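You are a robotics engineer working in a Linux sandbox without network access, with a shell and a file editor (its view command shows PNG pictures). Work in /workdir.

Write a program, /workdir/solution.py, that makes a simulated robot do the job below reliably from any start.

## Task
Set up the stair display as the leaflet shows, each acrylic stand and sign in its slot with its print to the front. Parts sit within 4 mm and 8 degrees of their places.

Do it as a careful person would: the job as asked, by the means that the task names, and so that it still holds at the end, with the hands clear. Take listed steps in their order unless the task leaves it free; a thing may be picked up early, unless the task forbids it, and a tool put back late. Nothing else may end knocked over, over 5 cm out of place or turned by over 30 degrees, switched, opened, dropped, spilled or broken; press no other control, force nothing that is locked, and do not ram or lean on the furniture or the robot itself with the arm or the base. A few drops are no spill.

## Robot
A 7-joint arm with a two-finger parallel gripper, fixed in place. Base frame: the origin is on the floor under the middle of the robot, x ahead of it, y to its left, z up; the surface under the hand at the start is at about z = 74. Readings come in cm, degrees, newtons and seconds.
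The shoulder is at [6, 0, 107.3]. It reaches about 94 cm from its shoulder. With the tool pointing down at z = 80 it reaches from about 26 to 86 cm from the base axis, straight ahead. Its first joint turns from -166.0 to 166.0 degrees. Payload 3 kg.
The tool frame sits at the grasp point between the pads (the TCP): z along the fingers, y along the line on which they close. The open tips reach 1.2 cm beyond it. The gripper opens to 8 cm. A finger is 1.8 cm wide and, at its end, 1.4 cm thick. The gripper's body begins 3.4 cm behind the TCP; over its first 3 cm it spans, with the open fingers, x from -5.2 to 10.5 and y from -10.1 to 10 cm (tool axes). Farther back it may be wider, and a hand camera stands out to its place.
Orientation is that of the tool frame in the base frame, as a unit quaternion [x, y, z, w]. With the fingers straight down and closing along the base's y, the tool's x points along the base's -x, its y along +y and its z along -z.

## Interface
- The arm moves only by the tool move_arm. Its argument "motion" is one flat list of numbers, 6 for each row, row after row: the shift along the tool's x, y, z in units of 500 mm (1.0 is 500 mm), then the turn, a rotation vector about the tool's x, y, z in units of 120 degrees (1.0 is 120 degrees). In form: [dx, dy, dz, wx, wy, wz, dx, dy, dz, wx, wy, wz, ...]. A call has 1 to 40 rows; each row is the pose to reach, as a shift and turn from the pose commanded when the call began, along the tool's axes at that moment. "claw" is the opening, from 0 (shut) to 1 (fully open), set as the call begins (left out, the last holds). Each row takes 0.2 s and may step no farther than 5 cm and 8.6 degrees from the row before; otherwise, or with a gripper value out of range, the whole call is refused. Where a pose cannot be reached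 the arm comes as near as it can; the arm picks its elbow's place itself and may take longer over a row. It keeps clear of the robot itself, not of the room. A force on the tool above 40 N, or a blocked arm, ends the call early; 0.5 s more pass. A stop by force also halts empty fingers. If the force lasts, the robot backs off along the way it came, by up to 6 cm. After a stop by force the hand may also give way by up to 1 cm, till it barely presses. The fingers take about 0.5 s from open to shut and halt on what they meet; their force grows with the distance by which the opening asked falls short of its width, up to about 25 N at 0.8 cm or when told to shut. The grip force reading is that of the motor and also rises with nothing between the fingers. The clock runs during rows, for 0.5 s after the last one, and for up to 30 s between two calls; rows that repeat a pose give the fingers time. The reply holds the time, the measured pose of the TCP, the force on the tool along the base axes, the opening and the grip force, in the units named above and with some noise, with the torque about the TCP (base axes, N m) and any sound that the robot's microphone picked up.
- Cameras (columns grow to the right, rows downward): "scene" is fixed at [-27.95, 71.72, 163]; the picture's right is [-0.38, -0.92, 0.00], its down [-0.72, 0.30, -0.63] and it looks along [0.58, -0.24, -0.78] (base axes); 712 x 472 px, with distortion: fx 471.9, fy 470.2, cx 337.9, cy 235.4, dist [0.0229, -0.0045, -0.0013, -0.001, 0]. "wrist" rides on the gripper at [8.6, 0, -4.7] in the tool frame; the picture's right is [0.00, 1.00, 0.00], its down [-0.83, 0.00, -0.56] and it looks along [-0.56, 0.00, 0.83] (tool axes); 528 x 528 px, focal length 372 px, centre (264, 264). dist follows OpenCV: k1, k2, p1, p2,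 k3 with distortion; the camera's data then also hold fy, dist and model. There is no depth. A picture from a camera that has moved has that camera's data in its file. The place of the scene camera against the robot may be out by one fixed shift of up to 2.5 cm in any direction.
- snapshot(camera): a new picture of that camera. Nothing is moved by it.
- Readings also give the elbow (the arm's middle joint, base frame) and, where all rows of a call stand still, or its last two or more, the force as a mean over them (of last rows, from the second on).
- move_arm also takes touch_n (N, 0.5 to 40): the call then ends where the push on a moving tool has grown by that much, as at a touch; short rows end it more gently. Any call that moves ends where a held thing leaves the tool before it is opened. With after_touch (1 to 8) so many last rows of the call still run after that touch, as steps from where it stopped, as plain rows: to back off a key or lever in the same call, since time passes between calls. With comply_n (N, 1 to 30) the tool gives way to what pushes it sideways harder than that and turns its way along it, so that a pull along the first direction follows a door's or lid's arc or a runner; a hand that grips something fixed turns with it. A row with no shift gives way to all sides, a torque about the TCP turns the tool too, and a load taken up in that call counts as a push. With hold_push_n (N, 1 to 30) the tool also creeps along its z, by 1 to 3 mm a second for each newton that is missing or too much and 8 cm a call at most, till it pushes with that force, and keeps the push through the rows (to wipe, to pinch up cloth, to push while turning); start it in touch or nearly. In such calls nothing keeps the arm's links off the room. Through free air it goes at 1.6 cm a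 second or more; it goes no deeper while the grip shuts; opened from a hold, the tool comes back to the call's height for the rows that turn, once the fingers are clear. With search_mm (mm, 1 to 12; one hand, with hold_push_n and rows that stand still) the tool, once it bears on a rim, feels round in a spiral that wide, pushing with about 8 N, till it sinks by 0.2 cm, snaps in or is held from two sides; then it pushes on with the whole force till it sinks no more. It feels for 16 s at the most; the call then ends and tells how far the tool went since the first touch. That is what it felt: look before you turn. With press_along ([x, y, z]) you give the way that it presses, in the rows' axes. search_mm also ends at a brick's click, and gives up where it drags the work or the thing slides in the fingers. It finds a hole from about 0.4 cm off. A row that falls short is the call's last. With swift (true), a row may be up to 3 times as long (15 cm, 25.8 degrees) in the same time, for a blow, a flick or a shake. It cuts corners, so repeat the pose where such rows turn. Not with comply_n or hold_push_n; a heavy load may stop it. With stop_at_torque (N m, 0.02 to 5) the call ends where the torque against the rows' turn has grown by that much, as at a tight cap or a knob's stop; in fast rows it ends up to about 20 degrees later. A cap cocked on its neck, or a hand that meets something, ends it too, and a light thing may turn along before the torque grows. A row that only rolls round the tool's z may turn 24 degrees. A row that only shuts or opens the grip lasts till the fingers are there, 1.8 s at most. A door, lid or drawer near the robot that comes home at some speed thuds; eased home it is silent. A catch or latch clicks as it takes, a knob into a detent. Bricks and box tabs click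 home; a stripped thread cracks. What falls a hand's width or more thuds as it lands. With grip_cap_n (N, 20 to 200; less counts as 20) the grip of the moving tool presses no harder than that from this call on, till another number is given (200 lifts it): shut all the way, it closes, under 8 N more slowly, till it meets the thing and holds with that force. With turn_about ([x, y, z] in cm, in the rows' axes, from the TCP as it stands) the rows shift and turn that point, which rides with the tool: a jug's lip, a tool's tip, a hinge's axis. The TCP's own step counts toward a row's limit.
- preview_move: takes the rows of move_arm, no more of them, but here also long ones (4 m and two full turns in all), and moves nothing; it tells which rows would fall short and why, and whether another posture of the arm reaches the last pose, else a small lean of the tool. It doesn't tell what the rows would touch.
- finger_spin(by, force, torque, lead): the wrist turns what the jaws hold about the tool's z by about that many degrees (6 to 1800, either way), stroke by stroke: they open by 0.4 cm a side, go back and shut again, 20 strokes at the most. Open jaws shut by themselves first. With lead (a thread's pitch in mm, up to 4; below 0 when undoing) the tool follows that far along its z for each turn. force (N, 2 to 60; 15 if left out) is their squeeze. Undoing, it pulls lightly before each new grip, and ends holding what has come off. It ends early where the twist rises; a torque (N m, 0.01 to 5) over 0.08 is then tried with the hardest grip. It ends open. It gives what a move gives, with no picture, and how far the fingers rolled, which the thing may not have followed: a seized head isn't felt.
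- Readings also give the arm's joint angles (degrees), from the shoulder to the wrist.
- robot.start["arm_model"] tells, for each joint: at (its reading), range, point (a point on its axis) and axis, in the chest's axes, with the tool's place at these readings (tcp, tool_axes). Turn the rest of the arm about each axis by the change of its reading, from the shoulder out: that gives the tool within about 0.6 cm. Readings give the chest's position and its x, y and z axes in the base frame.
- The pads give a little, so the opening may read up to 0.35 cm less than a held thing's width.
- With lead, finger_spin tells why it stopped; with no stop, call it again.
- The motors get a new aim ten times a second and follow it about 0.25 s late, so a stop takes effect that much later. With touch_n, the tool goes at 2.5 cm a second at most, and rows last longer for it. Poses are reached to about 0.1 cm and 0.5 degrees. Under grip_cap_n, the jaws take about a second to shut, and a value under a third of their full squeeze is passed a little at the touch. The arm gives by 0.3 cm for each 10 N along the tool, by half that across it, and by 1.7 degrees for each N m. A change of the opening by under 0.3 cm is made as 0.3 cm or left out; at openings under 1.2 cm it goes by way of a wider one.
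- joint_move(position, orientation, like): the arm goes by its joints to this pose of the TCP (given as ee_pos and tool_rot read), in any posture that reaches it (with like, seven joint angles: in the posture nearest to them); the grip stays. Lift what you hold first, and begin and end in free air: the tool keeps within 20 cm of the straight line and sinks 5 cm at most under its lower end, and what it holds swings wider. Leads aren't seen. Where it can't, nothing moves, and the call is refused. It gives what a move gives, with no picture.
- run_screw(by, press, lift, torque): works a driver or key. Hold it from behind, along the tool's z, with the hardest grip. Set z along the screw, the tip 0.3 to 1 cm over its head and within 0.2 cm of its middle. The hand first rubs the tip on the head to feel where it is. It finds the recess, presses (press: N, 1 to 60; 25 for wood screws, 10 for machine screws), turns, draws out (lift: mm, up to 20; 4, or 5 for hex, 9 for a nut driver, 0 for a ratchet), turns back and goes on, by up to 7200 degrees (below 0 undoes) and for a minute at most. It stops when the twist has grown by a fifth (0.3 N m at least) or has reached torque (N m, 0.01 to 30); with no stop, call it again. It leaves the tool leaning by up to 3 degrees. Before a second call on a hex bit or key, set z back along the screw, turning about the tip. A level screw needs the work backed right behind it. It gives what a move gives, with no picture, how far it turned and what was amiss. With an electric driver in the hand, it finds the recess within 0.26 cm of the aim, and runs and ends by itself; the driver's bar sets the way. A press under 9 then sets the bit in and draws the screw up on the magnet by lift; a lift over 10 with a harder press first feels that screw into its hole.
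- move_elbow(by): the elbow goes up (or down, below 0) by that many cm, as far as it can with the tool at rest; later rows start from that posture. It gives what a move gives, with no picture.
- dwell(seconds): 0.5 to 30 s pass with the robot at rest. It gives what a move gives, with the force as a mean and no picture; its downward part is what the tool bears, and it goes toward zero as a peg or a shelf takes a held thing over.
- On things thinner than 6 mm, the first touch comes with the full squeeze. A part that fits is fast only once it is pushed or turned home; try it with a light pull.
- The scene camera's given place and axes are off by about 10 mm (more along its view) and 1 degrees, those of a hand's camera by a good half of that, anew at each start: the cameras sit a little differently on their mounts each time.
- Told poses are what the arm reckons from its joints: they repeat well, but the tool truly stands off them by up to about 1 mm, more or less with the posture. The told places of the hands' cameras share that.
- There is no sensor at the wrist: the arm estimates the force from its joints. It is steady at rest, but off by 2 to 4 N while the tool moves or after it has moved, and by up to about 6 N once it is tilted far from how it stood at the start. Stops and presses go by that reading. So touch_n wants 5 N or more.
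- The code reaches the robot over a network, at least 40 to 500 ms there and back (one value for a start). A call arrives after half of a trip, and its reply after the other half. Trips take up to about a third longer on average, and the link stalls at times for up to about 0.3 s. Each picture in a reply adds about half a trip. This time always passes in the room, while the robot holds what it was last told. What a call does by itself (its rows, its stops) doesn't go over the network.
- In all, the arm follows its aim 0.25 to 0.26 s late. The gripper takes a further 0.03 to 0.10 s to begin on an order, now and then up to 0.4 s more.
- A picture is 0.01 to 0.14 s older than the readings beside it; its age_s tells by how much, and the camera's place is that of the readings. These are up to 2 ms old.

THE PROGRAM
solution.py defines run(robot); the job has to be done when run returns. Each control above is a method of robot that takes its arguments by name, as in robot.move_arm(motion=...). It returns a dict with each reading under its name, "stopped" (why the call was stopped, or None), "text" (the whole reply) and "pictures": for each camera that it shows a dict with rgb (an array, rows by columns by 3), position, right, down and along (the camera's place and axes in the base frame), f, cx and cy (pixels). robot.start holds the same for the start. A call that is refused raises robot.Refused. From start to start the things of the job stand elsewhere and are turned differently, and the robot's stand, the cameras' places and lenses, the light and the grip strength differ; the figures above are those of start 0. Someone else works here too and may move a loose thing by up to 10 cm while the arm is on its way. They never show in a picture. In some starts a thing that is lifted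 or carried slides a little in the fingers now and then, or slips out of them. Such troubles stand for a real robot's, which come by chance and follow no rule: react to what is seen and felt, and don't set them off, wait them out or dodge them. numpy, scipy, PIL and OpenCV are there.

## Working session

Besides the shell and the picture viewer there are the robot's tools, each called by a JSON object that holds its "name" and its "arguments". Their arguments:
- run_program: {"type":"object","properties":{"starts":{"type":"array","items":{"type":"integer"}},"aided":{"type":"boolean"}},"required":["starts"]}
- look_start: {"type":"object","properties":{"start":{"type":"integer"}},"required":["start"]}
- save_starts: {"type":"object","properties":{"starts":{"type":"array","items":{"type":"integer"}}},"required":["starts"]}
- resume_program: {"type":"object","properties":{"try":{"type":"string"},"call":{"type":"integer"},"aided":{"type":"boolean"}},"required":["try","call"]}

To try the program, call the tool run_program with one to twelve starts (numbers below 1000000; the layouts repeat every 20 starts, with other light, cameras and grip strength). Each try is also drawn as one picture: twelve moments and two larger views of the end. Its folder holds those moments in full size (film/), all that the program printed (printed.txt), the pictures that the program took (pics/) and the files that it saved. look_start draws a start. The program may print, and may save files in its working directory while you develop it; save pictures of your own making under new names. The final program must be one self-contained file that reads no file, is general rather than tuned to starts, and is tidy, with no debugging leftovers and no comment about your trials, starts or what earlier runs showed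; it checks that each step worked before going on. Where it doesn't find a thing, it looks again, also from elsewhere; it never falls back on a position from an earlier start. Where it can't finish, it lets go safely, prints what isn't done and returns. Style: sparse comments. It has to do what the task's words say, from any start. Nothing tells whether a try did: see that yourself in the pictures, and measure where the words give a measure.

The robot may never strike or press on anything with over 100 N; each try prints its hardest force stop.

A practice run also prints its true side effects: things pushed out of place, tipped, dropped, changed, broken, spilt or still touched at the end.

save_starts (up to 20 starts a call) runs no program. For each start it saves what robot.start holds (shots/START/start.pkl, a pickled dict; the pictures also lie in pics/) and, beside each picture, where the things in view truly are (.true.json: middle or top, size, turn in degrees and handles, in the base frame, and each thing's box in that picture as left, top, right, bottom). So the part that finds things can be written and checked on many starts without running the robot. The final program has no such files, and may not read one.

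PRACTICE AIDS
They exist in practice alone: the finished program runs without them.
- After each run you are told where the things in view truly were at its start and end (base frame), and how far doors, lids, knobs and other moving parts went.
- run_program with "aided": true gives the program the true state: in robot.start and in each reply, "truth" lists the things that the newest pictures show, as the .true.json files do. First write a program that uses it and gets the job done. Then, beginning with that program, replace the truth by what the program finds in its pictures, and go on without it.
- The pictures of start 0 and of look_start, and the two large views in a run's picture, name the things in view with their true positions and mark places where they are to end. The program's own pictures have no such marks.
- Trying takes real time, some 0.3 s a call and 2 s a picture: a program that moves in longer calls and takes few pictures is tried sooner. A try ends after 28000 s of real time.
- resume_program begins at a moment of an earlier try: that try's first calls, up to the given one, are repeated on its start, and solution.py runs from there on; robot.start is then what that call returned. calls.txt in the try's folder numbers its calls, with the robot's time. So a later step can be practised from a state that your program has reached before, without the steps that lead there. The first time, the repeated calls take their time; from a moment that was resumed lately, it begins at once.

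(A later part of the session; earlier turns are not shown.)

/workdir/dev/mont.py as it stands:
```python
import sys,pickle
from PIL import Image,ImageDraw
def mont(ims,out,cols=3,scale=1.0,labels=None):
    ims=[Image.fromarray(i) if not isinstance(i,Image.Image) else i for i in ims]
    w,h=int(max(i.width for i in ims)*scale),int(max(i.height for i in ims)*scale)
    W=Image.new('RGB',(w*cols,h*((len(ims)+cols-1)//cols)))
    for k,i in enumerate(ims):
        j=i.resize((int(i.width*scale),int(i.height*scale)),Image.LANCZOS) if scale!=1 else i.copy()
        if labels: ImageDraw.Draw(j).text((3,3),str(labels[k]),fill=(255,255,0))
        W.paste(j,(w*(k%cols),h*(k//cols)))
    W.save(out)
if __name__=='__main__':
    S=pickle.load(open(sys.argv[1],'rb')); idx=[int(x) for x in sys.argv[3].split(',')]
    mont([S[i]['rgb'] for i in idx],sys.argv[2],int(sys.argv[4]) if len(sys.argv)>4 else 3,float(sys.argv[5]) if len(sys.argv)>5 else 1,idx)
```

```bash
cd /workdir/dev/src; cat 80_job.py
```

```text
# ---------------------------------------------------------------- the job

# In the leaflet's order: what goes in, and the slots that it may go in.
GOALS = ([("side panel", [("groove", -1), ("groove", 1)])] * 2
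         + [("shelf", [("step", k)]) for k in range(3)]
         + [(ROWS[k][j], [("shelf", k, j)]) for k, order in ((2, (0, 1, 2)), (1, (0, 1, 2)), (0, (0, 2, 1))) for j in order]
         + [("name plate", ["front"])])


class Job:
    def __init__(self, robot):
        self.world = World()
        self.hand = Hand(robot, self.world)
        self.arm = self.hand.arm
        self.finder = Finder(self.hand, self.world)
        self.tries, self.delays = [0] * len(GOALS), [0] * len(GOALS)

    def unfinished(self):
        left = []
        for i, (name, slots) in enumerate(GOALS):
            done = sum(bool(p and p.seat.proper) for p in map(self.world.holder, slots))
            if done <= GOALS[:i].count(GOALS[i]):
                left.append(i)
        return left

    def work(self):
        self.finder.survey()
        for _ in range(3):
            while self.advance():
                pass
            if self.inspect():
                break

    def advance(self):
        """Tries the next step that is open; one that is stuck waits for the others. False if there is none."""
        left = self.unfinished()
        free = [i for i in left if self.tries[i] < 16 and self.delays[i] < 4
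                and not any(GOALS[k][0] in ("side panel", "shelf") and GOALS[k] != GOALS[i] for k in left if k < i)]
        if not free:
            return False
        i = min(free, key=lambda i: self.delays[i] + 2.5 * (GOALS[i][0] == "name plate"))
        self.tries[i] += 1
        try:
            self.install(*GOALS[i], self.delays[i])
        except Trouble as trouble:
            print(f"{GOALS[i][0]}: {trouble}")
            self.delays[i] += isinstance(trouble, Stuck)
            self.recover(trouble)
        return True

    def recover(self, trouble):
        hand = self.hand
        for _ in range(3):
            try:
                if isinstance(trouble, Dropped):
                    part, centre = hand.held, hand.held.middle
                    hand.held = part.T = None
                    hand.line(shift(0, 0, 8) @ self.arm.aim)
                    self.finder.search(part, centre)
                elif hand.held:
                    self.set_down()
                    self.finder.locate(self.world.base, hand.look(self.world.base.middle, 36, 70))
                return
            except Trouble as further:
                print(further)
                trouble = further

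    def install(self, name, slots, delays):
        world = self.world
        parts = [p for p in world.parts if p.name == name and not (p.seat and p.seat.proper)]
        for part in parts:
            if part.T is None and all(p.T is None for p in parts):
                self.finder.search(part, (part.last, world.base.middle, world.tray.middle, part.last)[delays])
            elif delays and part.T is not None and not part.seat:
                self.finder.search(part, part.middle)
        parts = [p for p in parts if p.T is not None and not (p.seat and p.seat.proper)]
        if not parts or self.carry(parts, lambda p: [s for s in world.seats(p) if s.proper and s.slot in slots],
                                   world.steps, world.detours, world.rescues):
            return
        fallen = [p for p in parts if not p.seat]
        if not (delays and any(map(self.drag, fallen)) or delays > 1 and any(map(self.uncover, fallen))):
            raise Stuck("no way to grip it")

    def carry(self, parts, goals, *ways):
        """Takes the best step that one of the ways offers; False if there is none."""
        step = next((s for s in self.world.options(parts, goals, ways) if self.within_reach(s)), None)
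        if step:
            self.pick(step)
            self.place(step.seat, step.release)
        return step is not None

    def uncover(self, part):
        """Takes out again what keeps the hand from a fallen part, and gets that part into the open."""
        world = self.world
        blockers = world.blockers(part)
        if not blockers or not all(self.carry([p], world.spare_seats, world.steps) for p in blockers):
            return False
        self.finder.search(part, part.middle)
        return self.carry([part], world.spare_seats, world.steps, world.rescues)

    def within_reach(self, step):
        grip = GRIPS[step.part.shape][step.grip]
        pick, put = step.part.T @ step.take @ grip.tool, step.seat.T @ step.release @ grip.tool
        path = [*self.hand.route(self.arm.aim, pick, 8, self.arm.joints[6]), *[pick] * 4, *self.hand.route(pick, put, 8), put]
        return self.arm.can_follow(path)

    def opening(self, part, T, width):
        """The widest useful opening that the things round a tool pose leave room for."""
        gaps = np.clip(width + np.array([1.6, 1.2, .9, .7, .55]), 1.3, 8)
        room = clearance(np.array([T] * len(gaps)), gaps, self.world.points(part), part.corners[:, 2].min())
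        return gaps[np.argmax(room >= min(.45, room.max() - .03))]

    def pick(self, step):
        hand, arm, part = self.hand, self.arm, step.part
        grip, planned = GRIPS[part.shape][step.grip], part.T
        reach, back = step.take @ grip.tool, shift(0, 0, -step.run_up)
        gap = self.opening(part, part.T @ reach, grip.width)
        for _ in range(3):
            T = hand.above(part.T @ reach @ back, gap)
            top = max(b.corners[:, 2].max() for b in self.world.group(part.root))
            hand.travel(shift(0, 0, max(0, top + 3.5 - T[2, 3])) @ T, gap)
            view = hand.snap()
            steady = self.finder.locate(part, view)
            if apart(planned, part.T)[0] > 1 or apart(planned, part.T)[1] > 4:
                raise Trouble("it has been moved")
            if steady:
                break
        if part.host and not self.finder.refit(part, [view], (.04, .04, .04, .5, .5, .3), least=.25):
            self.finder.search(part, part.middle)
            raise Trouble("it was not in its slot")
        T = part.T @ reach
        thin = grip.flat and part.shape is not SHELF
        if self.descend(shift(0, 0, .4 * thin) @ T, step.run_up) and thin and not hand.line(shift(0, 0, -.15) @ T, .1, touch_n=5):
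            hand.line(shift(0, 0, .04) @ arm.aim)
        reached = arm.tool[2, 3] - T[2, 3] < .3 and apart(arm.tool, T)[0] < .5
        if not reached or not -.4 < arm.grip(0) - grip.width < .3:
            part.doubts = part.doubts + 1.5 * np.array([max(apart(g.tool, grip.tool) * np.array([1, .1])) < 1.2
                                                        for g in GRIPS[part.shape]])
            arm.grip(gap)
            self.rise(step.run_up)
            raise Trouble("the grip missed" if reached else "something is in the fingers' way")
        error = inv(T) @ arm.tool
        hand.held, hand.grip = part, grip
        hand.hold = grip.tool @ pose(error[:3, 3] * (1, 0, 1), rot(rotvec(error) * Y))
        part.seat = part.host = None
        part.doubts = 0.0
        if step.run_up:
            hand.line(shift(0, 0, .3) @ arm.aim, .3)
            hand.line(arm.aim @ back, .6)
        hand.line(shift(0, 0, 1.5) @ arm.aim, .6)

    def descend(self, T, run_up=0):
        """Comes to a pose from straight above, and over the run-up along the fingers. False at a touch."""
        start = shift(0, 0, .3) @ T @ shift(0, 0, -run_up) if run_up else T
        self.hand.line(shift(0, 0, self.arm.aim[2, 3] - start[2, 3]) @ start)
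        return self.hand.line(start, .5, touch_n=8) and (not run_up or self.hand.line(T, .4, touch_n=8))

    def rise(self, run_up=0):
        hand, arm = self.hand, self.arm
        if run_up:
            hand.line(shift(0, 0, .3) @ arm.aim @ shift(0, 0, -run_up), 1, touch_n=10)
        hand.line(shift(0, 0, 1) @ hand.above(arm.aim, arm.gap), 1.5)

    def drag(self, part):
        """Draws a part that cannot be gripped to a more open place; False if there is no way to."""
        hand, arm = self.hand, self.arm
        for T, run_up, move in itertools.islice(self.world.drags(part), 8):
            above = hand.above(T @ shift(0, 0, -run_up), 0)
            if arm.can_follow([*hand.route(arm.aim, above, 8, arm.joints[6]), *[T] * 4, pose(move) @ T]):
                hand.travel(above, 0)
                if self.descend(shift(0, 0, .5) @ T, run_up) and not hand.line(shift(0, 0, -.6) @ T, .1, touch_n=5):
                    push = dict(hold_push_n=7, press_along=(-arm.aim[2, :3]).tolist())
                    arm.run([arm.aim] * 4 + paced([arm.aim, pose(move) @ arm.aim], .3, .3), **push)
                centre = part.middle + arm.tool[:3, 3] - T[:3, 3]
                self.rise(run_up)
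                self.finder.search(part, centre)
                return True
        return False

    def see_held(self, view):
        """Corrects how the part sits in the fingers; it may have slid."""
        hand = self.hand
        part, across = hand.held, view.tool[:3, 1]
        up = unit(Z - across * across[2])
        frame = pose(view.tool[:3, 3], np.array([np.cross(across, up), across, up]).T)
        loose = 3 if hand.grip.flat and part.shape is not SHELF else 1
        sigmas = (.05 * loose, .04, .05, .4, loose, .4), (.06 * loose, .04, .4, .4, 2, .4), (.3 * loose, .05, .6, .6, 8, .6)
        found = least_move([part], [view], self.world.known(part), frame, sigmas, .04)
        if found.quality > .35:
            part.T = found.move @ part.T
            hand.hold = inv(part.T) @ view.tool

    def place(self, seat, release):
        part = self.hand.held
        if seat.host:
            self.put(seat, release)
            self.check(part)
        else:
            self.lay(seat.T)

    def lay(self, T):
        """Lays the held part on the table and finds how it has come to rest."""
        hand, arm, part = self.hand, self.arm, self.hand.held
        hand.travel(hand.above(T @ hand.hold, arm.gap))
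        self.see_held(hand.snap())
        lowest = min(part.corners[:, 2].min(), apply(arm.tool, hand_points(arm.gap))[:, 2].min())
        down = shift(0, 0, TABLE - lowest) @ arm.aim
        if hand.line(shift(0, 0, .6) @ down, .5, touch_n=8):
            hand.line(shift(0, 0, -.4) @ down, .12, touch_n=5)
        self.let_go(3 * (not hand.grip.flat))
        if abs(part.T[2, 2]) > .95 and self.finder.refit(part, [hand.snap()], (.4, .4, .3, 5, 5, 4), least=.65):
            self.finder.settle(part)
        else:
            self.finder.search(part, part.middle)

    def put(self, seat, release):
        hand, arm, part = self.hand, self.arm, self.hand.held
        entry = seat.depth - release[1, 3]
        nudges = [(0, 0), (0, 0), (.14, 0), (-.14, 0), (0, .12), (0, -.12)]

        def tool(height):
            return shift(0, 0, height) @ seat.T @ release @ hand.hold

        def steady():
            view = hand.snap()
            self.see_held(view)
            return self.finder.locate(seat.host, view)

        for _ in range(4):
            hand.travel(hand.above(tool(entry), arm.gap))
            if not steady():
                continue
            while nudges:
                height = arm.aim[2, 3] - tool(0)[2, 3]
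                hand.line(tool(height))
                if not entry + .6 < height < entry + 2:
                    if not hand.line(tool(entry + 1), .5, touch_n=8):
                        raise Trouble("something is in the way")
                    if not steady():
                        break
                off = pose(rot(np.radians(heading(seat.T)) * Z) @ (*nudges.pop(0), 0))
                hand.line(off @ tool(entry + .45), .5)
                slack = .22 if part.shape is PANEL and len(nudges) > 1 else min(entry - .36, .55)
                if self.insert(off @ tool(0), .12 * (entry == seat.depth)) < slack:
                    self.let_go()
                    part.sit(seat)
                    return
                hand.line(shift(0, 0, .5) @ arm.aim, .5)
            else:
                raise Trouble("it does not go in")
        raise Trouble("its place is not clear to see")

    def insert(self, goal, beyond):
        """Lowers the part by touch; gives how far it stays above the goal."""
        arm, left = self.arm, np.inf
        for force in (7, 10, 13, 13):
            through = self.hand.line(shift(0, 0, goal[2, 3] - beyond - arm.aim[2, 3]) @ arm.aim, .16, touch_n=force)
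            left, before = arm.tool[2, 3] - goal[2, 3], left
            if through or left < .15 or left > before - .05:
                break
        return left

    def let_go(self, run_up=0):
        hand, part = self.hand, self.hand.held
        gap = self.opening(part, self.arm.tool, hand.grip.width)
        hand.held = None
        self.arm.grip(gap)
        self.rise(run_up)

    def set_down(self):
        """Puts what the hand holds in the handiest safe place."""
        world, part, grip = self.world, self.hand.held, self.hand.grip
        wanted, points = np.array([g is grip and not g.rough for g in GRIPS[part.shape]]), world.points(part)
        seats = world.spare_seats(part)
        costs = [world.costs(part, s.T, points, wanted).min() + apart(s.T, part.T)[1] / 90 for s in seats]
        seat = seats[np.argmin(costs)] if np.isfinite(min(costs, default=np.inf)) else world.resting(part, grip)
        if not seat:
            raise Trouble(f"no place for the {part.name}")
        self.place(seat, world.releases(part, seat)[0][1])

    def fault(self, part, views):
        """How a seated part is off: None if it sits well, 'high' if it has to go farther in, 'hidden' or 'lost'."""
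        seat = part.seat
        there = part.at(seat.T)
        others = self.world.known(*self.world.group(part))
        frame = upright_frame(there)
        sigma = np.array([.05, .05, .06, .7, .7, .4])
        best = least_move([there], views, others, frame, (sigma, sigma * (2, 2, 7, 4, 3, 4)))
        if best.count < 15:
            return "hidden"
        move, most = best.move, best.quality + .04
        half = {PANEL: 7.8, SHELF: 10.8, PLATE: 5}.get(part.shape)
        for end in (-half, half) if half else ():
            # One end may rest on the rim.
            foot = frame @ shift(end, 0, there.corners[:, 2].min() - frame[2, 3])
            tipped = foot @ turn(Y, np.degrees(seat.depth / (2 * end))) @ inv(foot)
            found = fit([part.at(tipped @ there.T)], views, others, frame, sigma * (2, 1, 2, 2, 1, 2))
            if found.quality > most:
                move, most = found.move @ tipped, found.quality
        if most < .42:
            return "lost"
        if (apply(move, there.corners) - there.corners)[:, 2].max() < .25:
            return None
        part.T = move @ there.T
        return "high"

    def check(self, part):
        """Makes sure that a part sits in its seat, pressing it home if need be."""
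        hand, finder = self.hand, self.finder
        views = [hand.snap()]
        for attempt in range(4):
            if attempt or part.shape is PANEL:
                views = [hand.look(part.middle, 17 + part.shape.radius, 55, self.front_of(part))] + views[:attempt == 1]
            finder.refit(part.root, views)
            fault = self.fault(part, views)
            if fault is None or attempt and fault == "hidden":
                part.sit(part.seat)
                return
            if fault == "high" and attempt in (1, 2):
                self.press(part)
            elif attempt:
                break
        finder.search(part, part.middle)
        if not part.seat:
            raise Trouble("it did not stay in its slot")

    def front_of(self, part):
        """The bearing from which to look at a seated part's face."""
        bearing = heading(part.T) + 90
        if part.shape is PANEL:
            return bearing + 180 * (abs(wrap(bearing - bearing_of(part.middle))) > 90)
        return heading(part.root.T) + 90

    def press(self, part):
        hand, seated = self.hand, part.at(part.seat.T)
        top = part.shape.high[1]
        spots = {SHELF: [(-8.7, 0, 0), (8.7, 0, 0)], PANEL: [(-.2, 7.6, 0), (5, top, 0)]}.get(part.shape, [(0, top, 0)])
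        for spot in np.array(spots, float):
            point = apply(part.T, spot)
            point[2] = apply(seated.T, spot)[2]
            tools = np.array([pose(point) @ turn(Z, heading(seated.T) + a) @ turn(Y, t) @ DOWN @ shift(0, 0, -1.2)
                              for a in range(0, 360, 90) for t in (0, 15, -15)])
            room = clearance(tools, [0] * len(tools), self.world.points(part))
            cost = strain(tools) + np.where(room > .1, 3 * (1 - room), np.inf) + 9 * (1 + tools[:, 2, 2])
            if np.isfinite(cost.min()):
                T = tools[cost.argmin()]
                above = shift(0, 0, 1) @ hand.above(T, 0)
                hand.travel(above, 0)
                hand.line(shift(0, 0, -.1) @ T, .25, touch_n=10)
                hand.line(above)

    def inspect(self):
        """Looks the whole display over; True if all that was put in is still in place."""
        world, base = self.world, self.world.base
        centre = apply(base.T, np.array([0, 0, 6]))
        views = [self.hand.look(centre, 34, 52, heading(base.T) + 90)]
        views.append(self.hand.look(centre, 34, 65, unlike=views))
        self.finder.refit(base, views)
        before = self.unfinished()
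        for part in world.parts:
            if part.seat and part.seat.proper and self.fault(part, views):
                try:
                    self.check(part)
                except Trouble as trouble:
                    print(f"{part.name}: {trouble}")
        return self.unfinished() == before

    def withdraw(self):
        hand, arm = self.hand, self.arm
        if hand.held:
            hand.line(shift(0, 0, TABLE - hand.held.corners[:, 2].min()) @ arm.aim, .5, touch_n=6)
            self.let_go()
        hand.line(shift(0, 0, max(0, 104 - arm.aim[2, 3])) @ arm.aim)


def run(robot):
    job = Job(robot)
    for stage in (job.work, job.withdraw):
        try:
            stage()
        except (Trouble, robot.Refused) as trouble:
            print(trouble)
    left = [GOALS[i][0] for i in job.unfinished()]
    print("Not in place: " + ", ".join(left) if left else "The display is set up.")
```

```bash
cd /workdir/dev; cat debug.py drop.py build.sh shot.py res.py sum.sh lg.sh ed.py; ls -la ../runs/027_*/
```

```text
# ---- development only
import pickle as _pk, time as _tm, traceback as _tb, builtins as _bi
_log = open("log.txt", "w", buffering=1); _shots = []; _state = {"clock": 0, "calls": 0, "truth": None}
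def _p(*a): _bi.print(f"[{_state['calls']} {_state['clock']:.0f}s p{len(_shots)}]", *a, file=_log)
def print(*a): _p("PRINT", *a); _bi.print(*a)
def _f(T): return f"{T[:3,3].round(2)} {np.degrees(rotvec(T)).round(1)}"
def _wrap(cls, name, post=None, pre=None):
    old = getattr(cls, name)
    def new(self, *a, **k):
        if pre: pre(self, *a, **k)
        r = old(self, *a, **k)
        if post: post(self, r, *a, **k)
        return r
    setattr(cls, name, new)
class _Robot:
    def __init__(s, r): s.r = r; s.start = r.start; s.Refused = r.Refused
    def __getattr__(s, n):
        def call(**k):
            o = getattr(s.r, n)(**k); _state["calls"] += 1; _state["clock"] = o.get("clock", _state["clock"])
            if n == "snapshot": _state["truth"] = o.get("truth"); _state["pic"] = o["pictures"]
            if n == "preview_move" and "fall short" in o["text"]: _p("preview", o["text"][:260])
            if "hold_push_n" in k: _p("  push", o["ee_pos"], o["contact_force"])
            if o.get("stopped") or "heard" in o.get("text", ""): _p("  stop:", (o.get("stopped") or "")[:60], [l for l in o["text"].split("\n") if "heard" in l], o.get("ee_pos"), o.get("contact_force"), o.get("finger_gap"))
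            return o
        return call
def _snap(self, v):
    w = self.world
    _shots.append(dict(pic=_state["pic"]["wrist"], mount=self.mount, balance=self.balance, tool=v.tool, gap=self.arm.gap, truth=_state["truth"], call=_state["calls"],
        poses=[b.T for b in w.bodies], held=w.bodies.index(self.held) if self.held else None,
        seats=[(p.seat.slot, p.seat.proper, p.seat.local) if p.seat else None for p in w.parts]))
    if not _state["truth"] is None and self.held:
        t = min([t for t in _state["truth"] if self.held.name.split()[-1] in t["name"]] or [None], key=lambda t: t and np.linalg.norm(t["centre"] - self.held.middle))
        if t: _p("  held truth-est", (t["centre"] - self.held.middle).round(2), "tilt", t["tilt"])
_wrap(Hand, "snap", _snap)
_fit = least_move
def least_move(bodies, views, others, frame, *a):
    r = _fit(bodies, views, others, frame, *a)
    if _state.get("quiet", 0) == 0: _p(f"  fit {bodies[0].name}+{len(bodies)-1} v{len(views)} q{r.quality:.2f}/{r.first:.2f} n{r.count}", _f(inv(frame) @ r.move @ frame))
    return r
def _quiet(cls, name):
    old = getattr(cls, name)
    def new(*a, **k):
        _state["quiet"] = _state.get("quiet", 0) + 1
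        try: return old(*a, **k)
        finally: _state["quiet"] -= 1
    setattr(cls, name, new)
for _n in ("survey", "detect", "pose_from"): _quiet(Finder, _n)
_wrap(Finder, "survey", lambda s, r: _p("survey mount", _f(s.hand.mount), "base", _f(s.world.base.T), "bare", len(s.world.bare), [p.seat.slot[1] for p in s.world.stands]))
_wrap(Finder, "detect", lambda s, r, b, *a, **k: _p("detect", b.name, r and _f(b.T)))
_wrap(Finder, "pose_from", lambda s, r, b, *a, **k: _p("pose_from", b.name, r[0] is not None and _f(r[0] @ shift(*b.shape.middle)), round(r[1], 2)))
def _step(s, st):
    g = GRIPS[st.part.shape][st.grip]; A, B = st.part.T @ st.take @ g.tool, st.seat.T @ st.release @ g.tool
    _p(f"STEP {st.part.name} c{st.cost:.1f} w{g.width:.1f} tcp{g.tool[:3,3].round(1)} tilt{np.degrees(np.arccos(min(1,-A[2,2]))):.0f}/{np.degrees(np.arccos(min(1,-B[2,2]))):.0f} -> {st.seat.slot} {st.seat.proper} rel{st.release[1,3]:.1f}/{np.degrees(rotvec(st.release)[0]):.0f} up{st.run_up} {'rough' * g.rough}")
_wrap(Job, "pick", lambda s, r, st: _p("  picked gap", s.arm.gap, "q", s.arm.joints.round()), _step)
_wrap(Job, "insert", lambda s, r, goal, beyond: _p("  insert", r < .3, "left", round(r, 2), "of", "-", "off", (inv(goal) @ s.arm.tool)[:2, 3].round(2), s.arm.force))
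_wrap(Job, "fault", lambda s, r, p, v: r and _p("  fault", p.name, r))
_wrap(Job, "press", None, lambda s, p: _p("PRESS", p.name))
_wrap(Job, "drag", lambda s, r, p: _p("DRAG", p.name, r))
_wrap(Job, "lay", lambda s, r, T: _p("LAY done"), lambda s, T: _p("LAY", _f(T)))
_wrap(World, "blockers", lambda s, r, p: _p("BLOCKERS", p.name, [b.name for b in r]))
_wrap(Job, "inspect", None, lambda s: _p("INSPECT"))
_wrap(Finder, "search", lambda s, r, p, *a: _p("found", p.name, _f(p.T @ shift(*p.shape.middle)), p.seat and p.seat.slot, [t for t in _state["truth"] or [] if p.name.split()[-1] in t["name"] and np.linalg.norm(t["centre"] - p.middle) < 8]), lambda s, p, c, *a: _p("SEARCH", p.name, np.round(c, 1)))
_run = run
def run(robot):
    t = _tm.time()
    try: _run(_Robot(robot))
    except Exception: _p(_tb.format_exc()); _bi.print(_tb.format_exc()[-600:])
    for s in _shots: s["pic"] = dict(s["pic"], rgb=cv2.imencode(".png", s["pic"]["rgb"])[1])
    _pk.dump(_shots, open("shots.pkl", "wb")); _p("real", round(_tm.time() - t), "cpu", round(_tm.process_time()))

# ---- development only: let go of parts on purpose, to practise the recovery
_rng = np.random.default_rng(_tm.time_ns() + __import__("os").getpid()); _let = set()
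_travel = Hand.travel
def _drop_travel(self, T, gap=None):
    if self.held and id(self.held) not in _let:
        _let.add(id(self.held))
        if _rng.random() < {"name plate": .6, "side panel": .35, "shelf": .3}.get(self.held.name, .25):
            start = self.arm.aim
            path = self.route(start, T, self.arm.gap, self.arm.joints[6])
            rows = [r for leg, step in [([start, path[0]], 2.5), (path, 3.2)] if max(apart(leg[0], leg[-1])) > .05 for r in paced(leg, step, 1.6)]
            k = min(int(_rng.integers(2, 10)), len(rows) - 4)
            self.run(rows[:k]); _p("PRINT LETGO", self.held.name, self.held.middle.round(), f"{k}/{len(rows)}")
            self.arm.run(rows[k:k + 4], min(8, self.grip.width + 1.5)); self.arm.grip(0)
            self.held.T = self.arm.tool @ inv(self.hold)
            raise Dropped("let go")
    return _travel(self, T, gap)
Hand.travel = _drop_travel
#!/bin/bash
cd /workdir
if [ "$1" = final ]; then cat dev/src/*.py > solution.py; else cat dev/src/*.py dev/debug.py $2 > solution.py; fi
python3 -c "import ast;ast.parse(open('solution.py').read())" && wc -l solution.py
# python3 dev/shot.py run out idx,idx [scale] [cols] [crop x0,y0,x1,y1]
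exec(open('/workdir/dev/tv.py').read())
def restore(s):
    pic=dict(s['pic'],rgb=cv2.imdecode(s['pic']['rgb'],1)); v=View(pic,s['mount'],s['balance']); v.tool=s['tool']; v.bearing=0
    v.hand=[Body("finger", FINGER, ("black",), v.tool @ turn(Z, a) @ shift(0, s['gap'] / 2, 0)) for a in (0, 180)]
    w=World()
    for b,T in zip(w.bodies,s['poses']): b.T=T
    for p,st in zip(w.parts,s['seats']):
        if st:
            slot=st[0]; k=slot if slot is None or isinstance(slot,str) else slot[0]
            host={'groove':w.base,'step':w.base,'front':w.base,'tray':w.tray,'rack':w.rack,None:None}.get(k) if k!='shelf' else w.holder(('step',slot[1]))
            p.seat=Seat(slot,st[1],host,st[2],1.0); p.host=host
    return v,w
def shots(run): return pickle.load(open(glob.glob(f'/workdir/runs/{run}*/shots.pkl')[0],'rb'))
if sys.argv[0].endswith('shot.py'):
    S=shots(sys.argv[1]); idx=[int(i) for i in sys.argv[3].split(',')]
    sc=float(sys.argv[4]) if len(sys.argv)>4 else 1; cols=int(sys.argv[5]) if len(sys.argv)>5 else 2
    ims=[]
    for i in idx:
        v,w=restore(S[i-1]); im=overlay(v,w.known() if not sys.argv[2].startswith('raw') else [],scale=sc)
        if len(sys.argv)>6:
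            x0,y0,x1,y1=[int(float(a)*sc) for a in sys.argv[6].split(',')]; im=im[y0:y1,x0:x1]
        ims.append(im)
    mont(ims,'/workdir/v/'+sys.argv[2]+'.png',cols,1,idx)
# python3 dev/res.py run pic [extra hook] : builds solution.py that goes on from that picture of that run; prints the call to resume from
import base64,subprocess
exec(open('/workdir/dev/shot.py').read())
run,i=sys.argv[1],int(sys.argv[2]); S=shots(run); k=[j for j,s in enumerate(S) if s['poses'][0] is not None][0]
V=[restore(dict(s,mount=S[-1]['mount'],balance=S[-1]['balance']))[0] for s in S[:k]]; w0=restore(S[k+6])[1]
chart=Chart(V,TABLE,(-95,-95),(100,95))
ground = np.maximum(cv2.blur(chart.of("table"), (5, 5)), maximum_filter(1 - chart.free_of(w0.known()), 9))
inner = cv2.erode(ground, cv2.getStructuringElement(cv2.MORPH_ELLIPSE, (29, 29)))
s=S[i-1]; nx=S[min(i,len(S)-1)]
st=dict(bare=(chart.low + 2 * np.argwhere(inner[::4, ::4] > .4)).tolist(),mount=s['mount'].tolist(),balance=np.array(s['balance']).tolist(),
  poses=[None if T is None else T.tolist() for T in s['poses']],seats=[x and (x[0],x[2].tolist()) for x in s['seats']],last=(s['tool'][:3,3] if len(sys.argv)<4 else np.array(eval(sys.argv[3]),float)).tolist())
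open('/tmp/hook.py','w').write('_st='+repr(st)+'''
def _survey(self):
    w=self.world; self.hand.mount=np.array(_st['mount']); self.hand.balance=np.float32(_st['balance']); w.bare=np.array(_st['bare'])
    for b,T in zip(w.bodies,_st['poses']): b.T=None if T is None else np.array(T); b.last=np.array(_st['last']) if T is None else None
    for p,s in zip(w.parts,_st['seats']):
        if s: p.sit(min([q for q in w.seats(p) if q.slot==s[0]],key=lambda q:abs(q.local-np.array(s[1])).max()))
    if _only: GOALS[:]=[g for g in GOALS if g[0] in _only or all(w.holder(x) and w.holder(x).seat.proper for x in g[1])]
Finder.survey=_survey
_only='''+repr(sys.argv[4].split(',') if len(sys.argv)>4 else None)+'\n')
subprocess.run(['dev/build.sh','dev','/tmp/hook.py']); print('call',s['call'],[b.name for b,T in zip(World().bodies,s['poses']) if T is None])
#!/bin/bash
# sum.sh batch : one line per try with all that was not smooth
for d in /workdir/runs/$1_*; do echo "== $(basename $d) $(tail -1 $d/log.txt)"; cat $d/log.txt | awk '/STEP/{s=$5" "$6} /insert False/{n++} /insert True/{if(n)printf "%s: %d misses; ", s, n; n=0} /PRESS|SEARCH|PRINT|Traceback|fault|detect/{ if (($4!="PRINT"||$5!="The")&&!($3=="p4]"&&$6!="False")) {gsub(/\[[^]]*\]$/,""); printf "%s %s %s %s %s %s %s; ", $3,$4,$5,$6,$7,$8,$9}}' | sed 's/  */ /g' | cut -c1-${2:-700}; echo; done
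#!/bin/bash
# lg.sh run [grep-v pattern]
cat /workdir/runs/$1*/log.txt | cut -c1-190 | sed 's/stopped in row/row/; s/the force on the tool changed by as much a\?/touch/; s/  */ /g; s/\[ /[/g; s/ \]/]/g' | grep -v -E "${2:-^$}"
def sub(p,a,b):
    p='/workdir/dev/'+p; s=open(p).read(); assert s.count(a)==1,(p,a,s.count(a)); open(p,'w').write(s.replace(a,b))
def between(p,a,b,new):
    p='/workdir/dev/'+p; s=open(p).read(); assert s.count(a)==1,(p,a,s.count(a)); i=s.index(a); j=s.index(b,i) if b else len(s); open(p,'w').write(s[:i]+new+s[j:])
../runs/027_start725/:
total 1660
drwxr-xr-x  2 agent agent    4096 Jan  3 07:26 .
drwxr-xr-x 92 agent agent    4096 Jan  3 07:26 ..
-rw-r--r--  1 agent agent   11573 Jan  1  1970 calls.txt
-rw-r--r--  1 agent agent 1535208 Jan  1  1970 film.png
-rw-r--r--  1 agent agent   32434 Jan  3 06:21 log.txt
-rw-r--r--  1 agent agent     215 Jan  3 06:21 printed.txt
-rw-r--r--  1 agent agent  104833 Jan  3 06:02 solution.py

../runs/027_start728/:
total 1632
drwxr-xr-x  2 agent agent    4096 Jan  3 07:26 .
drwxr-xr-x 92 agent agent    4096 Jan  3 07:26 ..
-rw-r--r--  1 agent agent    9685 Jan  1  1970 calls.txt
-rw-r--r--  1 agent agent 1508997 Jan  1  1970 film.png
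-rw-r--r--  1 agent agent   27396 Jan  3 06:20 log.txt
-rw-r--r--  1 agent agent      77 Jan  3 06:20 printed.txt
-rw-r--r--  1 agent agent  104833 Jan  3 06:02 solution.py

../runs/027_start730/:
total 41396
drwxr-xr-x  2 agent agent     4096 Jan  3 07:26 .
drwxr-xr-x 92 agent agent     4096 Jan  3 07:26 ..
-rw-r--r--  1 agent agent     8964 Jan  1  1970 calls.txt
-rw-r--r--  1 agent agent  1494331 Jan  1  1970 film.png
-rw-r--r--  1 agent agent    25410 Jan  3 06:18 log.txt
-rw-r--r--  1 agent agent      129 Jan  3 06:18 printed.txt
-rw-r--r--  1 agent agent 40732521 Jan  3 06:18 shots.pkl
-rw-r--r--  1 agent agent   104833 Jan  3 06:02 solution.py

../runs/027_start731/:
total 1680
drwxr-xr-x  2 agent agent    4096 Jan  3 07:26 .
drwxr-xr-x 92 agent agent    4096 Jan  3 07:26 ..
-rw-r--r--  1 agent agent    8590 Jan  1  1970 calls.txt
-rw-r--r--  1 agent agent 1561094 Jan  1  1970 film.png
-rw-r--r--  1 agent agent   24418 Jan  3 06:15 log.txt
-rw-r--r--  1 agent agent      82 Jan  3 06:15 printed.txt
-rw-r--r--  1 agent agent  104833 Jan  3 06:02 solution.py

../runs/027_start733/:
total 1696
drwxr-xr-x  2 agent agent    4096 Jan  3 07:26 .
drwxr-xr-x 92 agent agent    4096 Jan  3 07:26 ..
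-rw-r--r--  1 agent agent   17672 Jan  1  1970 calls.txt
-rw-r--r--  1 agent agent 1543411 Jan  1  1970 film.png
-rw-r--r--  1 agent agent   49558 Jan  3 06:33 log.txt
-rw-r--r--  1 agent agent     765 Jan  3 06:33 printed.txt
-rw-r--r--  1 agent agent  104833 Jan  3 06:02 solution.py

../runs/027_start734/:
total 35560
drwxr-xr-x  2 agent agent     4096 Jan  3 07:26 .
drwxr-xr-x 92 agent agent     4096 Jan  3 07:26 ..
-rw-r--r--  1 agent agent     7607 Jan  1  1970 calls.txt
-rw-r--r--  1 agent agent  1408383 Jan  1  1970 film.png
-rw-r--r--  1 agent agent    21641 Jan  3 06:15 log.txt
-rw-r--r--  1 agent agent      165 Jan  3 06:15 printed.txt
-rw-r--r--  1 agent agent 34850320 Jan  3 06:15 shots.pkl
-rw-r--r--  1 agent agent   104833 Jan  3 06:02 solution.py

../runs/027_start735/:
total 29428
drwxr-xr-x  2 agent agent     4096 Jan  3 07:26 .
drwxr-xr-x 92 agent agent     4096 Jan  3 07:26 ..
-rw-r--r--  1 agent agent     7031 Jan  1  1970 calls.txt
-rw-r--r--  1 agent agent  1565453 Jan  1  1970 film.png
-rw-r--r--  1 agent agent    19109 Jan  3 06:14 log.txt
-rw-r--r--  1 agent agent       50 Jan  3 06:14 printed.txt
-rw-r--r--  1 agent agent 28417103 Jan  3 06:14 shots.pkl
-rw-r--r--  1 agent agent   104833 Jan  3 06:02 solution.py

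../runs/027_start737/:
total 1744
drwxr-xr-x  2 agent agent    4096 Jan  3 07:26 .
drwxr-xr-x 92 agent agent    4096 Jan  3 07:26 ..
-rw-r--r--  1 agent agent   38787 Jan  1  1970 calls.txt
-rw-r--r--  1 agent agent 1505021 Jan  1  1970 film.png
-rw-r--r--  1 agent agent  118530 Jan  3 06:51 log.txt
-rw-r--r--  1 agent agent    1076 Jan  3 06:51 printed.txt
-rw-r--r--  1 agent agent  104833 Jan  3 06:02 solution.py
```

```bash
cd /workdir; dev/lg.sh 027_start730 | awk '/LETGO cat/{f=1} f{print; n++} n>40{exit}'; echo ------; dev/lg.sh 027_start725 | awk '/LETGO bear/{f=1} f{print; n++} n>28{exit}'; echo -----;  dev/lg.sh 027_start728 | awk '/LETGO frog/{f=1} f{print; n++} n>28{exit}'; grep -h "found \(cat\|bear\|frog\)" runs/027_start7{25,28,30}/log.txt
```

```text
[227 494s p63] PRINT LETGO cat [52. -20. 81.] 2/30
[229 497s p63] PRINT cat: let go
[230 499s p63] SEARCH cat [53.5 -15.9 81.]
[236 514s p66] fit base+8 v3 q0.84/0.86 n225 [0.07 -0.02 0.04] [0. 0. 0.]
[236 514s p66] fit tray+6 v3 q0.78/0.94 n1575 [-0.02 0.08 0.03] [0. 0. 0.]
[236 514s p66] fit rack+0 v3 q0.00/0.00 n0 [0. 0. 0.] [0. 0. 0.]
[236 514s p66] pose_from cat [52.28 -20.08 78.04] [71.2 66.5 65.5] 0.66
[241 531s p68] pose_from cat [52.29 -20.09 78.04] [71.1 66.5 65.8] 0.66
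[241 531s p68] found cat [52.31 -20.1 78.08] [71.3 65.9 66.] ('tray', 2) [{'name': 'cat acrylic stand', 'centre': [52.3, -20.1, 78.0], 'size': [4.1, 0.5, 6.0], 'yaw': -94.0, 'tilt': 0, '
[242 531s p68] STEP cat c1.1 w4.1 tcp[0. 3.5 -0.] tilt8/8 -> ('shelf', 1, 0) True rel0.0/0 up0 
[244 541s p69] fit tray+7 v1 q0.80/0.93 n203 [-0.01 -0.03 -0.03] [0. 0. -0.]
[244 541s p69] fit cat+0 v1 q0.74/0.73 n96 [0.01 0.01 0.01] [-0.5 0.2 0.1]
[248 550s p69] picked gap 4.07 q [18. 31. -39. 130. 30. 37. -39.]
[250 553s p70] held truth-est [-0. -0. 0.01] tilt 1
[250 553s p70] fit cat+0 v1 q0.72/0.72 n53 [0.02 0. -0.05] [0.1 0.7 0.2]
[250 553s p70] fit base+8 v1 q0.78/0.91 n456 [-0.05 0.02 0.02] [0. 0. 0.1]
[253 558s p71] held truth-est [0. -0.05 0.01] tilt 0
[253 558s p71] fit cat+0 v1 q0.00/0.00 n0 [0. 0. 0.] [0. 0. 0.]
[253 558s p71] fit base+8 v1 q0.77/0.91 n139 [0.01 0.02 0.04] [0. 0. 0.]
[255 563s p71] insert True left -0.08 of - off [-0.05 -0.03] [0.1 0.1 1.8]
[258 567s p72] fit base+9 v1 q0.79/0.94 n520 [-0. -0.01 -0.] [0. 0. -0.1]
[258 567s p72] fit cat+0 v1 q0.66/0.69 n92 [0.01 -0.01 -0.02] [-1. 0.1 -0.1]
[259 567s p72] STEP rabbit c1.9 w0.5 tcp[0.7 6.2 0.] tilt15/15 -> ('shelf', 1, 1) True rel0.4/0 up0 
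[261 573s p73] fit tray+6 v1 q0.63/0.85 n390 [0. 0.05 0.02] [-0. 0. 0.]
[261 573s p73] fit rabbit+0 v1 q0.62/0.64 n62 [0.01 -0. -0.] [-0.1 -0.1 0.]
[265 580s p73] picked gap 0.44 q [21. 45. -42. 102. 54. 58. 46.]
[267 588s p74] held truth-est [0.02 0.01 -0.04] tilt 0
[267 588s p74] fit rabbit+0 v1 q0.62/0.59 n55 [0.03 0.02 0.06] [-0.2 0.2 0.2]
[267 588s p74] fit base+9 v1 q0.76/0.93 n745 [-0.03 -0.01 -0.02] [-0. -0. 0.]
[270 593s p75] held truth-est [-0.06 -0. -0.05] tilt 1
[270 593s p75] fit rabbit+0 v1 q0.67/0.67 n57 [0.02 0. 0.03] [0.4 0.4 -0.]
[270 593s p75] fit base+9 v1 q0.78/0.91 n479 [-0.02 -0. 0.01] [0. -0. -0.1]
[272 597s p75] insert True left -0.01 of - off [0.01 -0.02] [-0.8 -0.5 0.7]
[275 601s p76] fit base+10 v1 q0.73/0.94 n903 [0. -0.01 0.] [0. -0. 0.]
[275 601s p76] fit rabbit+0 v1 q0.61/0.62 n62 [0.03 -0. 0.02] [0.4 0.2 -0.1]
[276 601s p76] STEP bear c2.5 w0.5 tcp[0.5 5.6 0.] tilt15/15 -> ('shelf', 1, 2) True rel0.4/0 up0 
[278 609s p77] fit tray+5 v1 q0.82/0.96 n143 [0.01 -0.01 -0.01] [0. -0. 0.1]
[278 609s p77] fit bear+0 v1 q0.77/0.76 n61 [-0.02 -0.01 -0.01] [0.1 -0.1 -0.]
[282 616s p77] picked gap 0.44 q [35. 23. -41. 137. 54. 38. 44.]
[284 624s p78] held truth-est [-0.03 0.11 -0.05] tilt 0
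[284 624s p78] fit bear+0 v1 q0.60/0.59 n59 [0.02 0.02 0.02] [-0.1 -0.4 0.]
------
[351 697s p93] PRINT LETGO bear [48. 23. 81.] 2/17
[353 700s p93] PRINT bear: let go
[354 702s p93] SEARCH bear [48.2 29.6 82.3]
[360 712s p96] fit base+10 v3 q0.84/0.90 n1267 [0. 0.03 -0.] [0. 0. 0.]
[360 712s p96] fit tray+4 v3 q0.76/0.93 n862 [-0. 0.03 0.01] [0. 0. -0.]
[360 712s p96] fit rack+0 v3 q0.98/0.73 n15 [0. -0.01 -0.] [0. -0. 0.]
[360 712s p96] pose_from bear [48.49 22.85 77.9] [50.5 91.6 92.2] 0.55
[364 722s p98] pose_from bear [48.47 22.85 77.91] [50.8 91.6 92.2] 0.49
[364 722s p98] found bear [48.45 22.85 77.88] [51.1 92. 92.2] ('tray', 0) [{'name': 'bear acrylic stand', 'centre': [48.4, 22.8, 77.9], 'size': [4.1, 0.5, 5.7], 'yaw': -58.0, 'tilt': 0, 'fo
[365 722s p98] STEP bear c2.5 w0.5 tcp[0.5 5.6 0.] tilt15/15 -> ('shelf', 1, 2) True rel0.4/0 up0 
[367 730s p99] fit tray+5 v1 q0.85/0.96 n144 [-0.01 -0.01 -0.] [-0. -0. -0.]
[367 730s p99] fit bear+0 v1 q0.74/0.79 n64 [0. 0. -0.] [-0.1 -0.1 -0.2]
[371 738s p99] picked gap 0.44 q [88. 29. -51. 140. 19. 24. -99.]
[373 742s p100] held truth-est [0.01 0.04 0.04] tilt 0
[373 742s p100] fit bear+0 v1 q0.72/0.70 n59 [0.01 -0.01 0.01] [-0.2 -0.3 0.]
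[373 742s p100] fit base+10 v1 q0.78/0.90 n677 [0.01 -0.02 0.01] [0. 0. -0.]
[376 746s p101] held truth-est [-0.02 -0. 0.03] tilt 0
[376 746s p101] fit bear+0 v1 q0.75/0.74 n63 [-0.02 -0. -0.] [0. 0.5 -0.1]
[376 746s p101] fit base+10 v1 q0.75/0.88 n439 [-0.01 0. 0.01] [0. 0. 0.]
[378 751s p101] insert True left -0.03 of - off [-0.01 0.03] [-2.2 0.8 -0.2]
[381 754s p102] fit base+11 v1 q0.81/0.90 n748 [0.01 0. 0.] [-0. 0. -0.]
[381 754s p102] fit bear+0 v1 q0.73/0.80 n64 [0.02 0.01 0.03] [-0.1 0.3 -0.2]
[382 754s p102] STEP frog c2.5 w4.1 tcp[0. 3.5 -0.] tilt15/15 -> ('shelf', 0, 0) True rel0.0/0 up0 
[384 758s p103] fit tray+4 v1 q0.60/0.93 n327 [-0. -0. -0.01] [0. 0. -0.]
[384 758s p103] fit frog+0 v1 q0.61/0.62 n88 [0. 0.01 -0.] [0.6 -0.1 -0.]
[388 766s p103] picked gap 4.1 q [70. 41. -44. 125. 78. 26. -67.]
[390 771s p104] held truth-est [0.01 -0.04 -0.02] tilt 1
[390 771s p104] fit frog+0 v1 q0.69/0.69 n50 [0.09 -0. 0.05] [-0. 2.8 -0.1]
[390 771s p104] fit base+11 v1 q0.76/0.82 n356 [0.01 -0.03 0.] [0. -0. -0.1]
-----
[346 776s p84] PRINT LETGO frog [63. 21. 82.] 2/19
[348 780s p84] PRINT frog: let go
[349 782s p84] SEARCH frog [60.9 24.6 86.4]
[355 793s p87] fit base+11 v3 q0.80/0.93 n295 [0.03 -0.01 -0.03] [-0. 0. 0.]
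[355 793s p87] fit tray+3 v3 q0.77/0.96 n1187 [0.02 0.03 -0.] [-0. 0. 0.]
[355 793s p87] fit rack+0 v3 q0.00/0.00 n0 [0. 0. 0.] [0. 0. 0.]
[355 793s p87] pose_from frog [62.66 20.8 77.88] [78.3 -57.2 -55.9] 0.48
[359 804s p89] pose_from frog [62.6 20.79 77.9] [60.1 81.7 82.4] 0.46
[359 804s p89] found frog [62.66 20.72 77.92] [60. 82. 82.1] ('tray', 4) [{'name': 'frog acrylic stand', 'centre': [62.6, 20.7, 77.9], 'size': [4.1, 0.5, 5.7], 'yaw': -72.0, 'tilt': 0, 'fo
[360 804s p89] STEP frog c2.2 w4.1 tcp[0. 3.5 -0.1] tilt35/35 -> ('shelf', 0, 0) True rel0.0/0 up0 
[362 812s p90] fit tray+4 v1 q0.87/0.96 n207 [-0.02 -0.05 -0.01] [0. -0. 0.]
[362 812s p90] fit frog+0 v1 q0.70/0.68 n93 [0.02 0.01 0.02] [-0.1 0. 0.]
[366 821s p90] picked gap 4.09 q [-3. 58. 32. 77. -23. 88. 15.]
[368 828s p91] held truth-est [0.01 -0.1 -0.09] tilt 1
[368 828s p91] fit frog+0 v1 q0.64/0.63 n84 [0.05 -0. -0.01] [0.1 0.2 -0.2]
[368 828s p91] fit base+11 v1 q0.67/0.89 n651 [-0.02 0.01 -0.01] [-0. 0. -0.]
[371 834s p92] held truth-est [0.06 -0.09 -0.04] tilt 0
[371 834s p92] fit frog+0 v1 q0.58/0.56 n84 [0.02 -0. -0.01] [0.1 -0.5 -0.1]
[371 834s p92] fit base+11 v1 q0.49/0.82 n325 [0.01 -0. -0.01] [-0. -0. -0.]
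[373 838s p92] stop: row 7: touch [] [38.03, 49.89, 82.38] [-2.3, -1.6, 2.4] 4.09
[374 840s p92] stop: row 5: touch [] [38.01, 49.87, 82.38] [-1.9, -1.2, 2.7] 4.09
[374 840s p92] insert False left 0.98 of - off [0.55 -0.05] [-1.9 -1.2 2.7]
[378 844s p93] held truth-est [0.11 -0.1 -0.1] tilt 1
[378 844s p93] fit frog+0 v1 q0.59/0.57 n84 [-0. 0. -0.01] [-0. 0.2 -0.1]
[378 844s p93] fit base+11 v1 q0.53/0.76 n352 [-0.01 0.01 -0.01] [-0. -0. -0.]
[380 849s p93] stop: row 7: touch [] [38.07, 49.83, 82.37] [-0.4, 1.3, 3.3] 4.09
[381 851s p93] stop: row 5: touch [] [38.08, 49.85, 82.37] [-1.2, 0.4, 2.6] 4.09
[381 851s p93] insert False left 0.97 of - off [0.58 -0.06] [-1.2 0.4 2.6]
[385 855s p94] held truth-est [0.08 -0.04 -0.02] tilt 0
[364 722s p98] found bear [48.45 22.85 77.88] [51.1 92.  92.2] ('tray', 0) [{'name': 'bear acrylic stand', 'centre': [48.4, 22.8, 77.9], 'size': [4.1, 0.5, 5.7], 'yaw': -58.0, 'tilt': 0, 'foot_top_z': [75.0, 80.7]}]
[218 457s p55] found cat [54.31 39.29 74.25] [ 17.6 179.1   0. ] None [{'name': 'cat acrylic stand', 'centre': [54.3, 39.2, 74.2], 'size': [4.1, 0.5, 6.0], 'yaw': 169.0, 'tilt': 90, 'foot_top_z': [74.0, 74.5]}]
[359 804s p89] found frog [62.66 20.72 77.92] [60.  82.  82.1] ('tray', 4) [{'name': 'frog acrylic stand', 'centre': [62.6, 20.7, 77.9], 'size': [4.1, 0.5, 5.7], 'yaw': -72.0, 'tilt': 0, 'foot_top_z': [75.0, 80.7]}]
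[241 531s p68] found cat [ 52.31 -20.1   78.08] [71.3 65.9 66. ] ('tray', 2) [{'name': 'cat acrylic stand', 'centre': [52.3, -20.1, 78.0], 'size': [4.1, 0.5, 6.0], 'yaw': -94.0, 'tilt': 0, 'foot_top_z': [75.0, 81.0]}]
[314 691s p86] found frog [62.85 -5.39 76.35] [  0.   0. -51.] None [{'name': 'frog acrylic stand', 'centre': [62.9, -5.4, 76.3], 'size': [4.1, 0.5, 5.7], 'yaw': -51.0, 'tilt': 90, 'foot_top_z': [76.0, 76.5]}]
```

```bash
cd /workdir; cat dev/tv.py | head -40; python3 dev/shot.py 027_start730 rawflip 64,65,66,67,68,72 1 3
```

```text
import sys,pickle,numpy as np,cv2,time
src=''.join(open('/workdir/dev/src/'+f).read() for f in sorted(__import__('os').listdir('/workdir/dev/src')) if f.endswith('.py'))
exec(compile(src,'src','exec'))
sys.path.insert(0,'/workdir/dev')
from mont import mont
def overlay(view,bodies,others=(),scale=2,fitres=None):
    im=cv2.resize(np.clip(view.rgb,0,255).astype(np.uint8),None,fx=scale,fy=scale,interpolation=cv2.INTER_CUBIC)
    for b in bodies:
        p,n,r=visible_edges(view,b,[o for o in (*others,*bodies) if o is not b])
        if not len(p): continue
        sc,ex=edge_scores(view,b.paints,p,n,r,4); q=(sc*np.exp(-(np.clip(ex,-9,9)/1.3)**2)).max(1)
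        for u,k in zip(view.project(p),q):
            cv2.circle(im,tuple((((u+.5)*scale-.5)*16).round().astype(int).tolist()),16,(0,255,0) if k>.5 else (255,255,0) if k>.2 else (255,0,0),-1,cv2.LINE_AA,4)
    return im
import glob
def load(f):
    S=pickle.load(open(f,'rb')); t=[t for p in S for t in p['truth'] if t['name']=='display base'][0]
    base=Body('base',BASE,['wood'],pose(np.add(t['centre'],(0,0,1.1)))@turn(Z,t['yaw']))
    V=[View(p) for p in S]
    M=np.mean([inv(p['tool'])@v.told for v,p in zip(V,S)],0); M=pose(M[:3,3],rot(rotvec(M)))
    for v in V: v.tool=v.told@inv(M)
    m,T,n=calibrate(base,[v for v,p in zip(V,S) if p['tag']=='base' or p is S[1]])
    d=inv(base.T)@T; base.T=T
    for v in V: v.camera=v.told@m
    return S,V,base,m,d
import json
def truth_world(n):
    T=[]
    for f in glob.glob(f'/workdir/shots/{n}/pics/*.true.json'):
        d=json.load(open(f)); d=d if isinstance(d,list) else d.get('things',d)
        T+=[t for t in d if not any(t['name']==u['name'] and t['centre']==u['centre'] for u in T)]
    w=World(); P=lambda t,z: pose((*t['centre'][:2],z))@turn(Z,t['yaw'])
    g=lambda s:[t for t in T if s in t['name']]
    w.base.T=P(g('display base')[0],76.2); w.tray.T=P(g('frog')[0],76)@shift(0,3,0)
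    ps=g('panel'); a=P(ps[0],76.2)
    if len(ps)>1: a[:2,3]=np.mean([p['centre'][:2] for p in ps],0)
    else: a=a@shift(0,-3,0)
    w.rack.T=a
    for p,s in zip(w.panels,(-1,1)): p.sit([q for q in w.seats(p) if q.slot==('rack',s)][0])
    for s,t in zip(w.shelves,g('shelf')): s.T=P(t,75)
```

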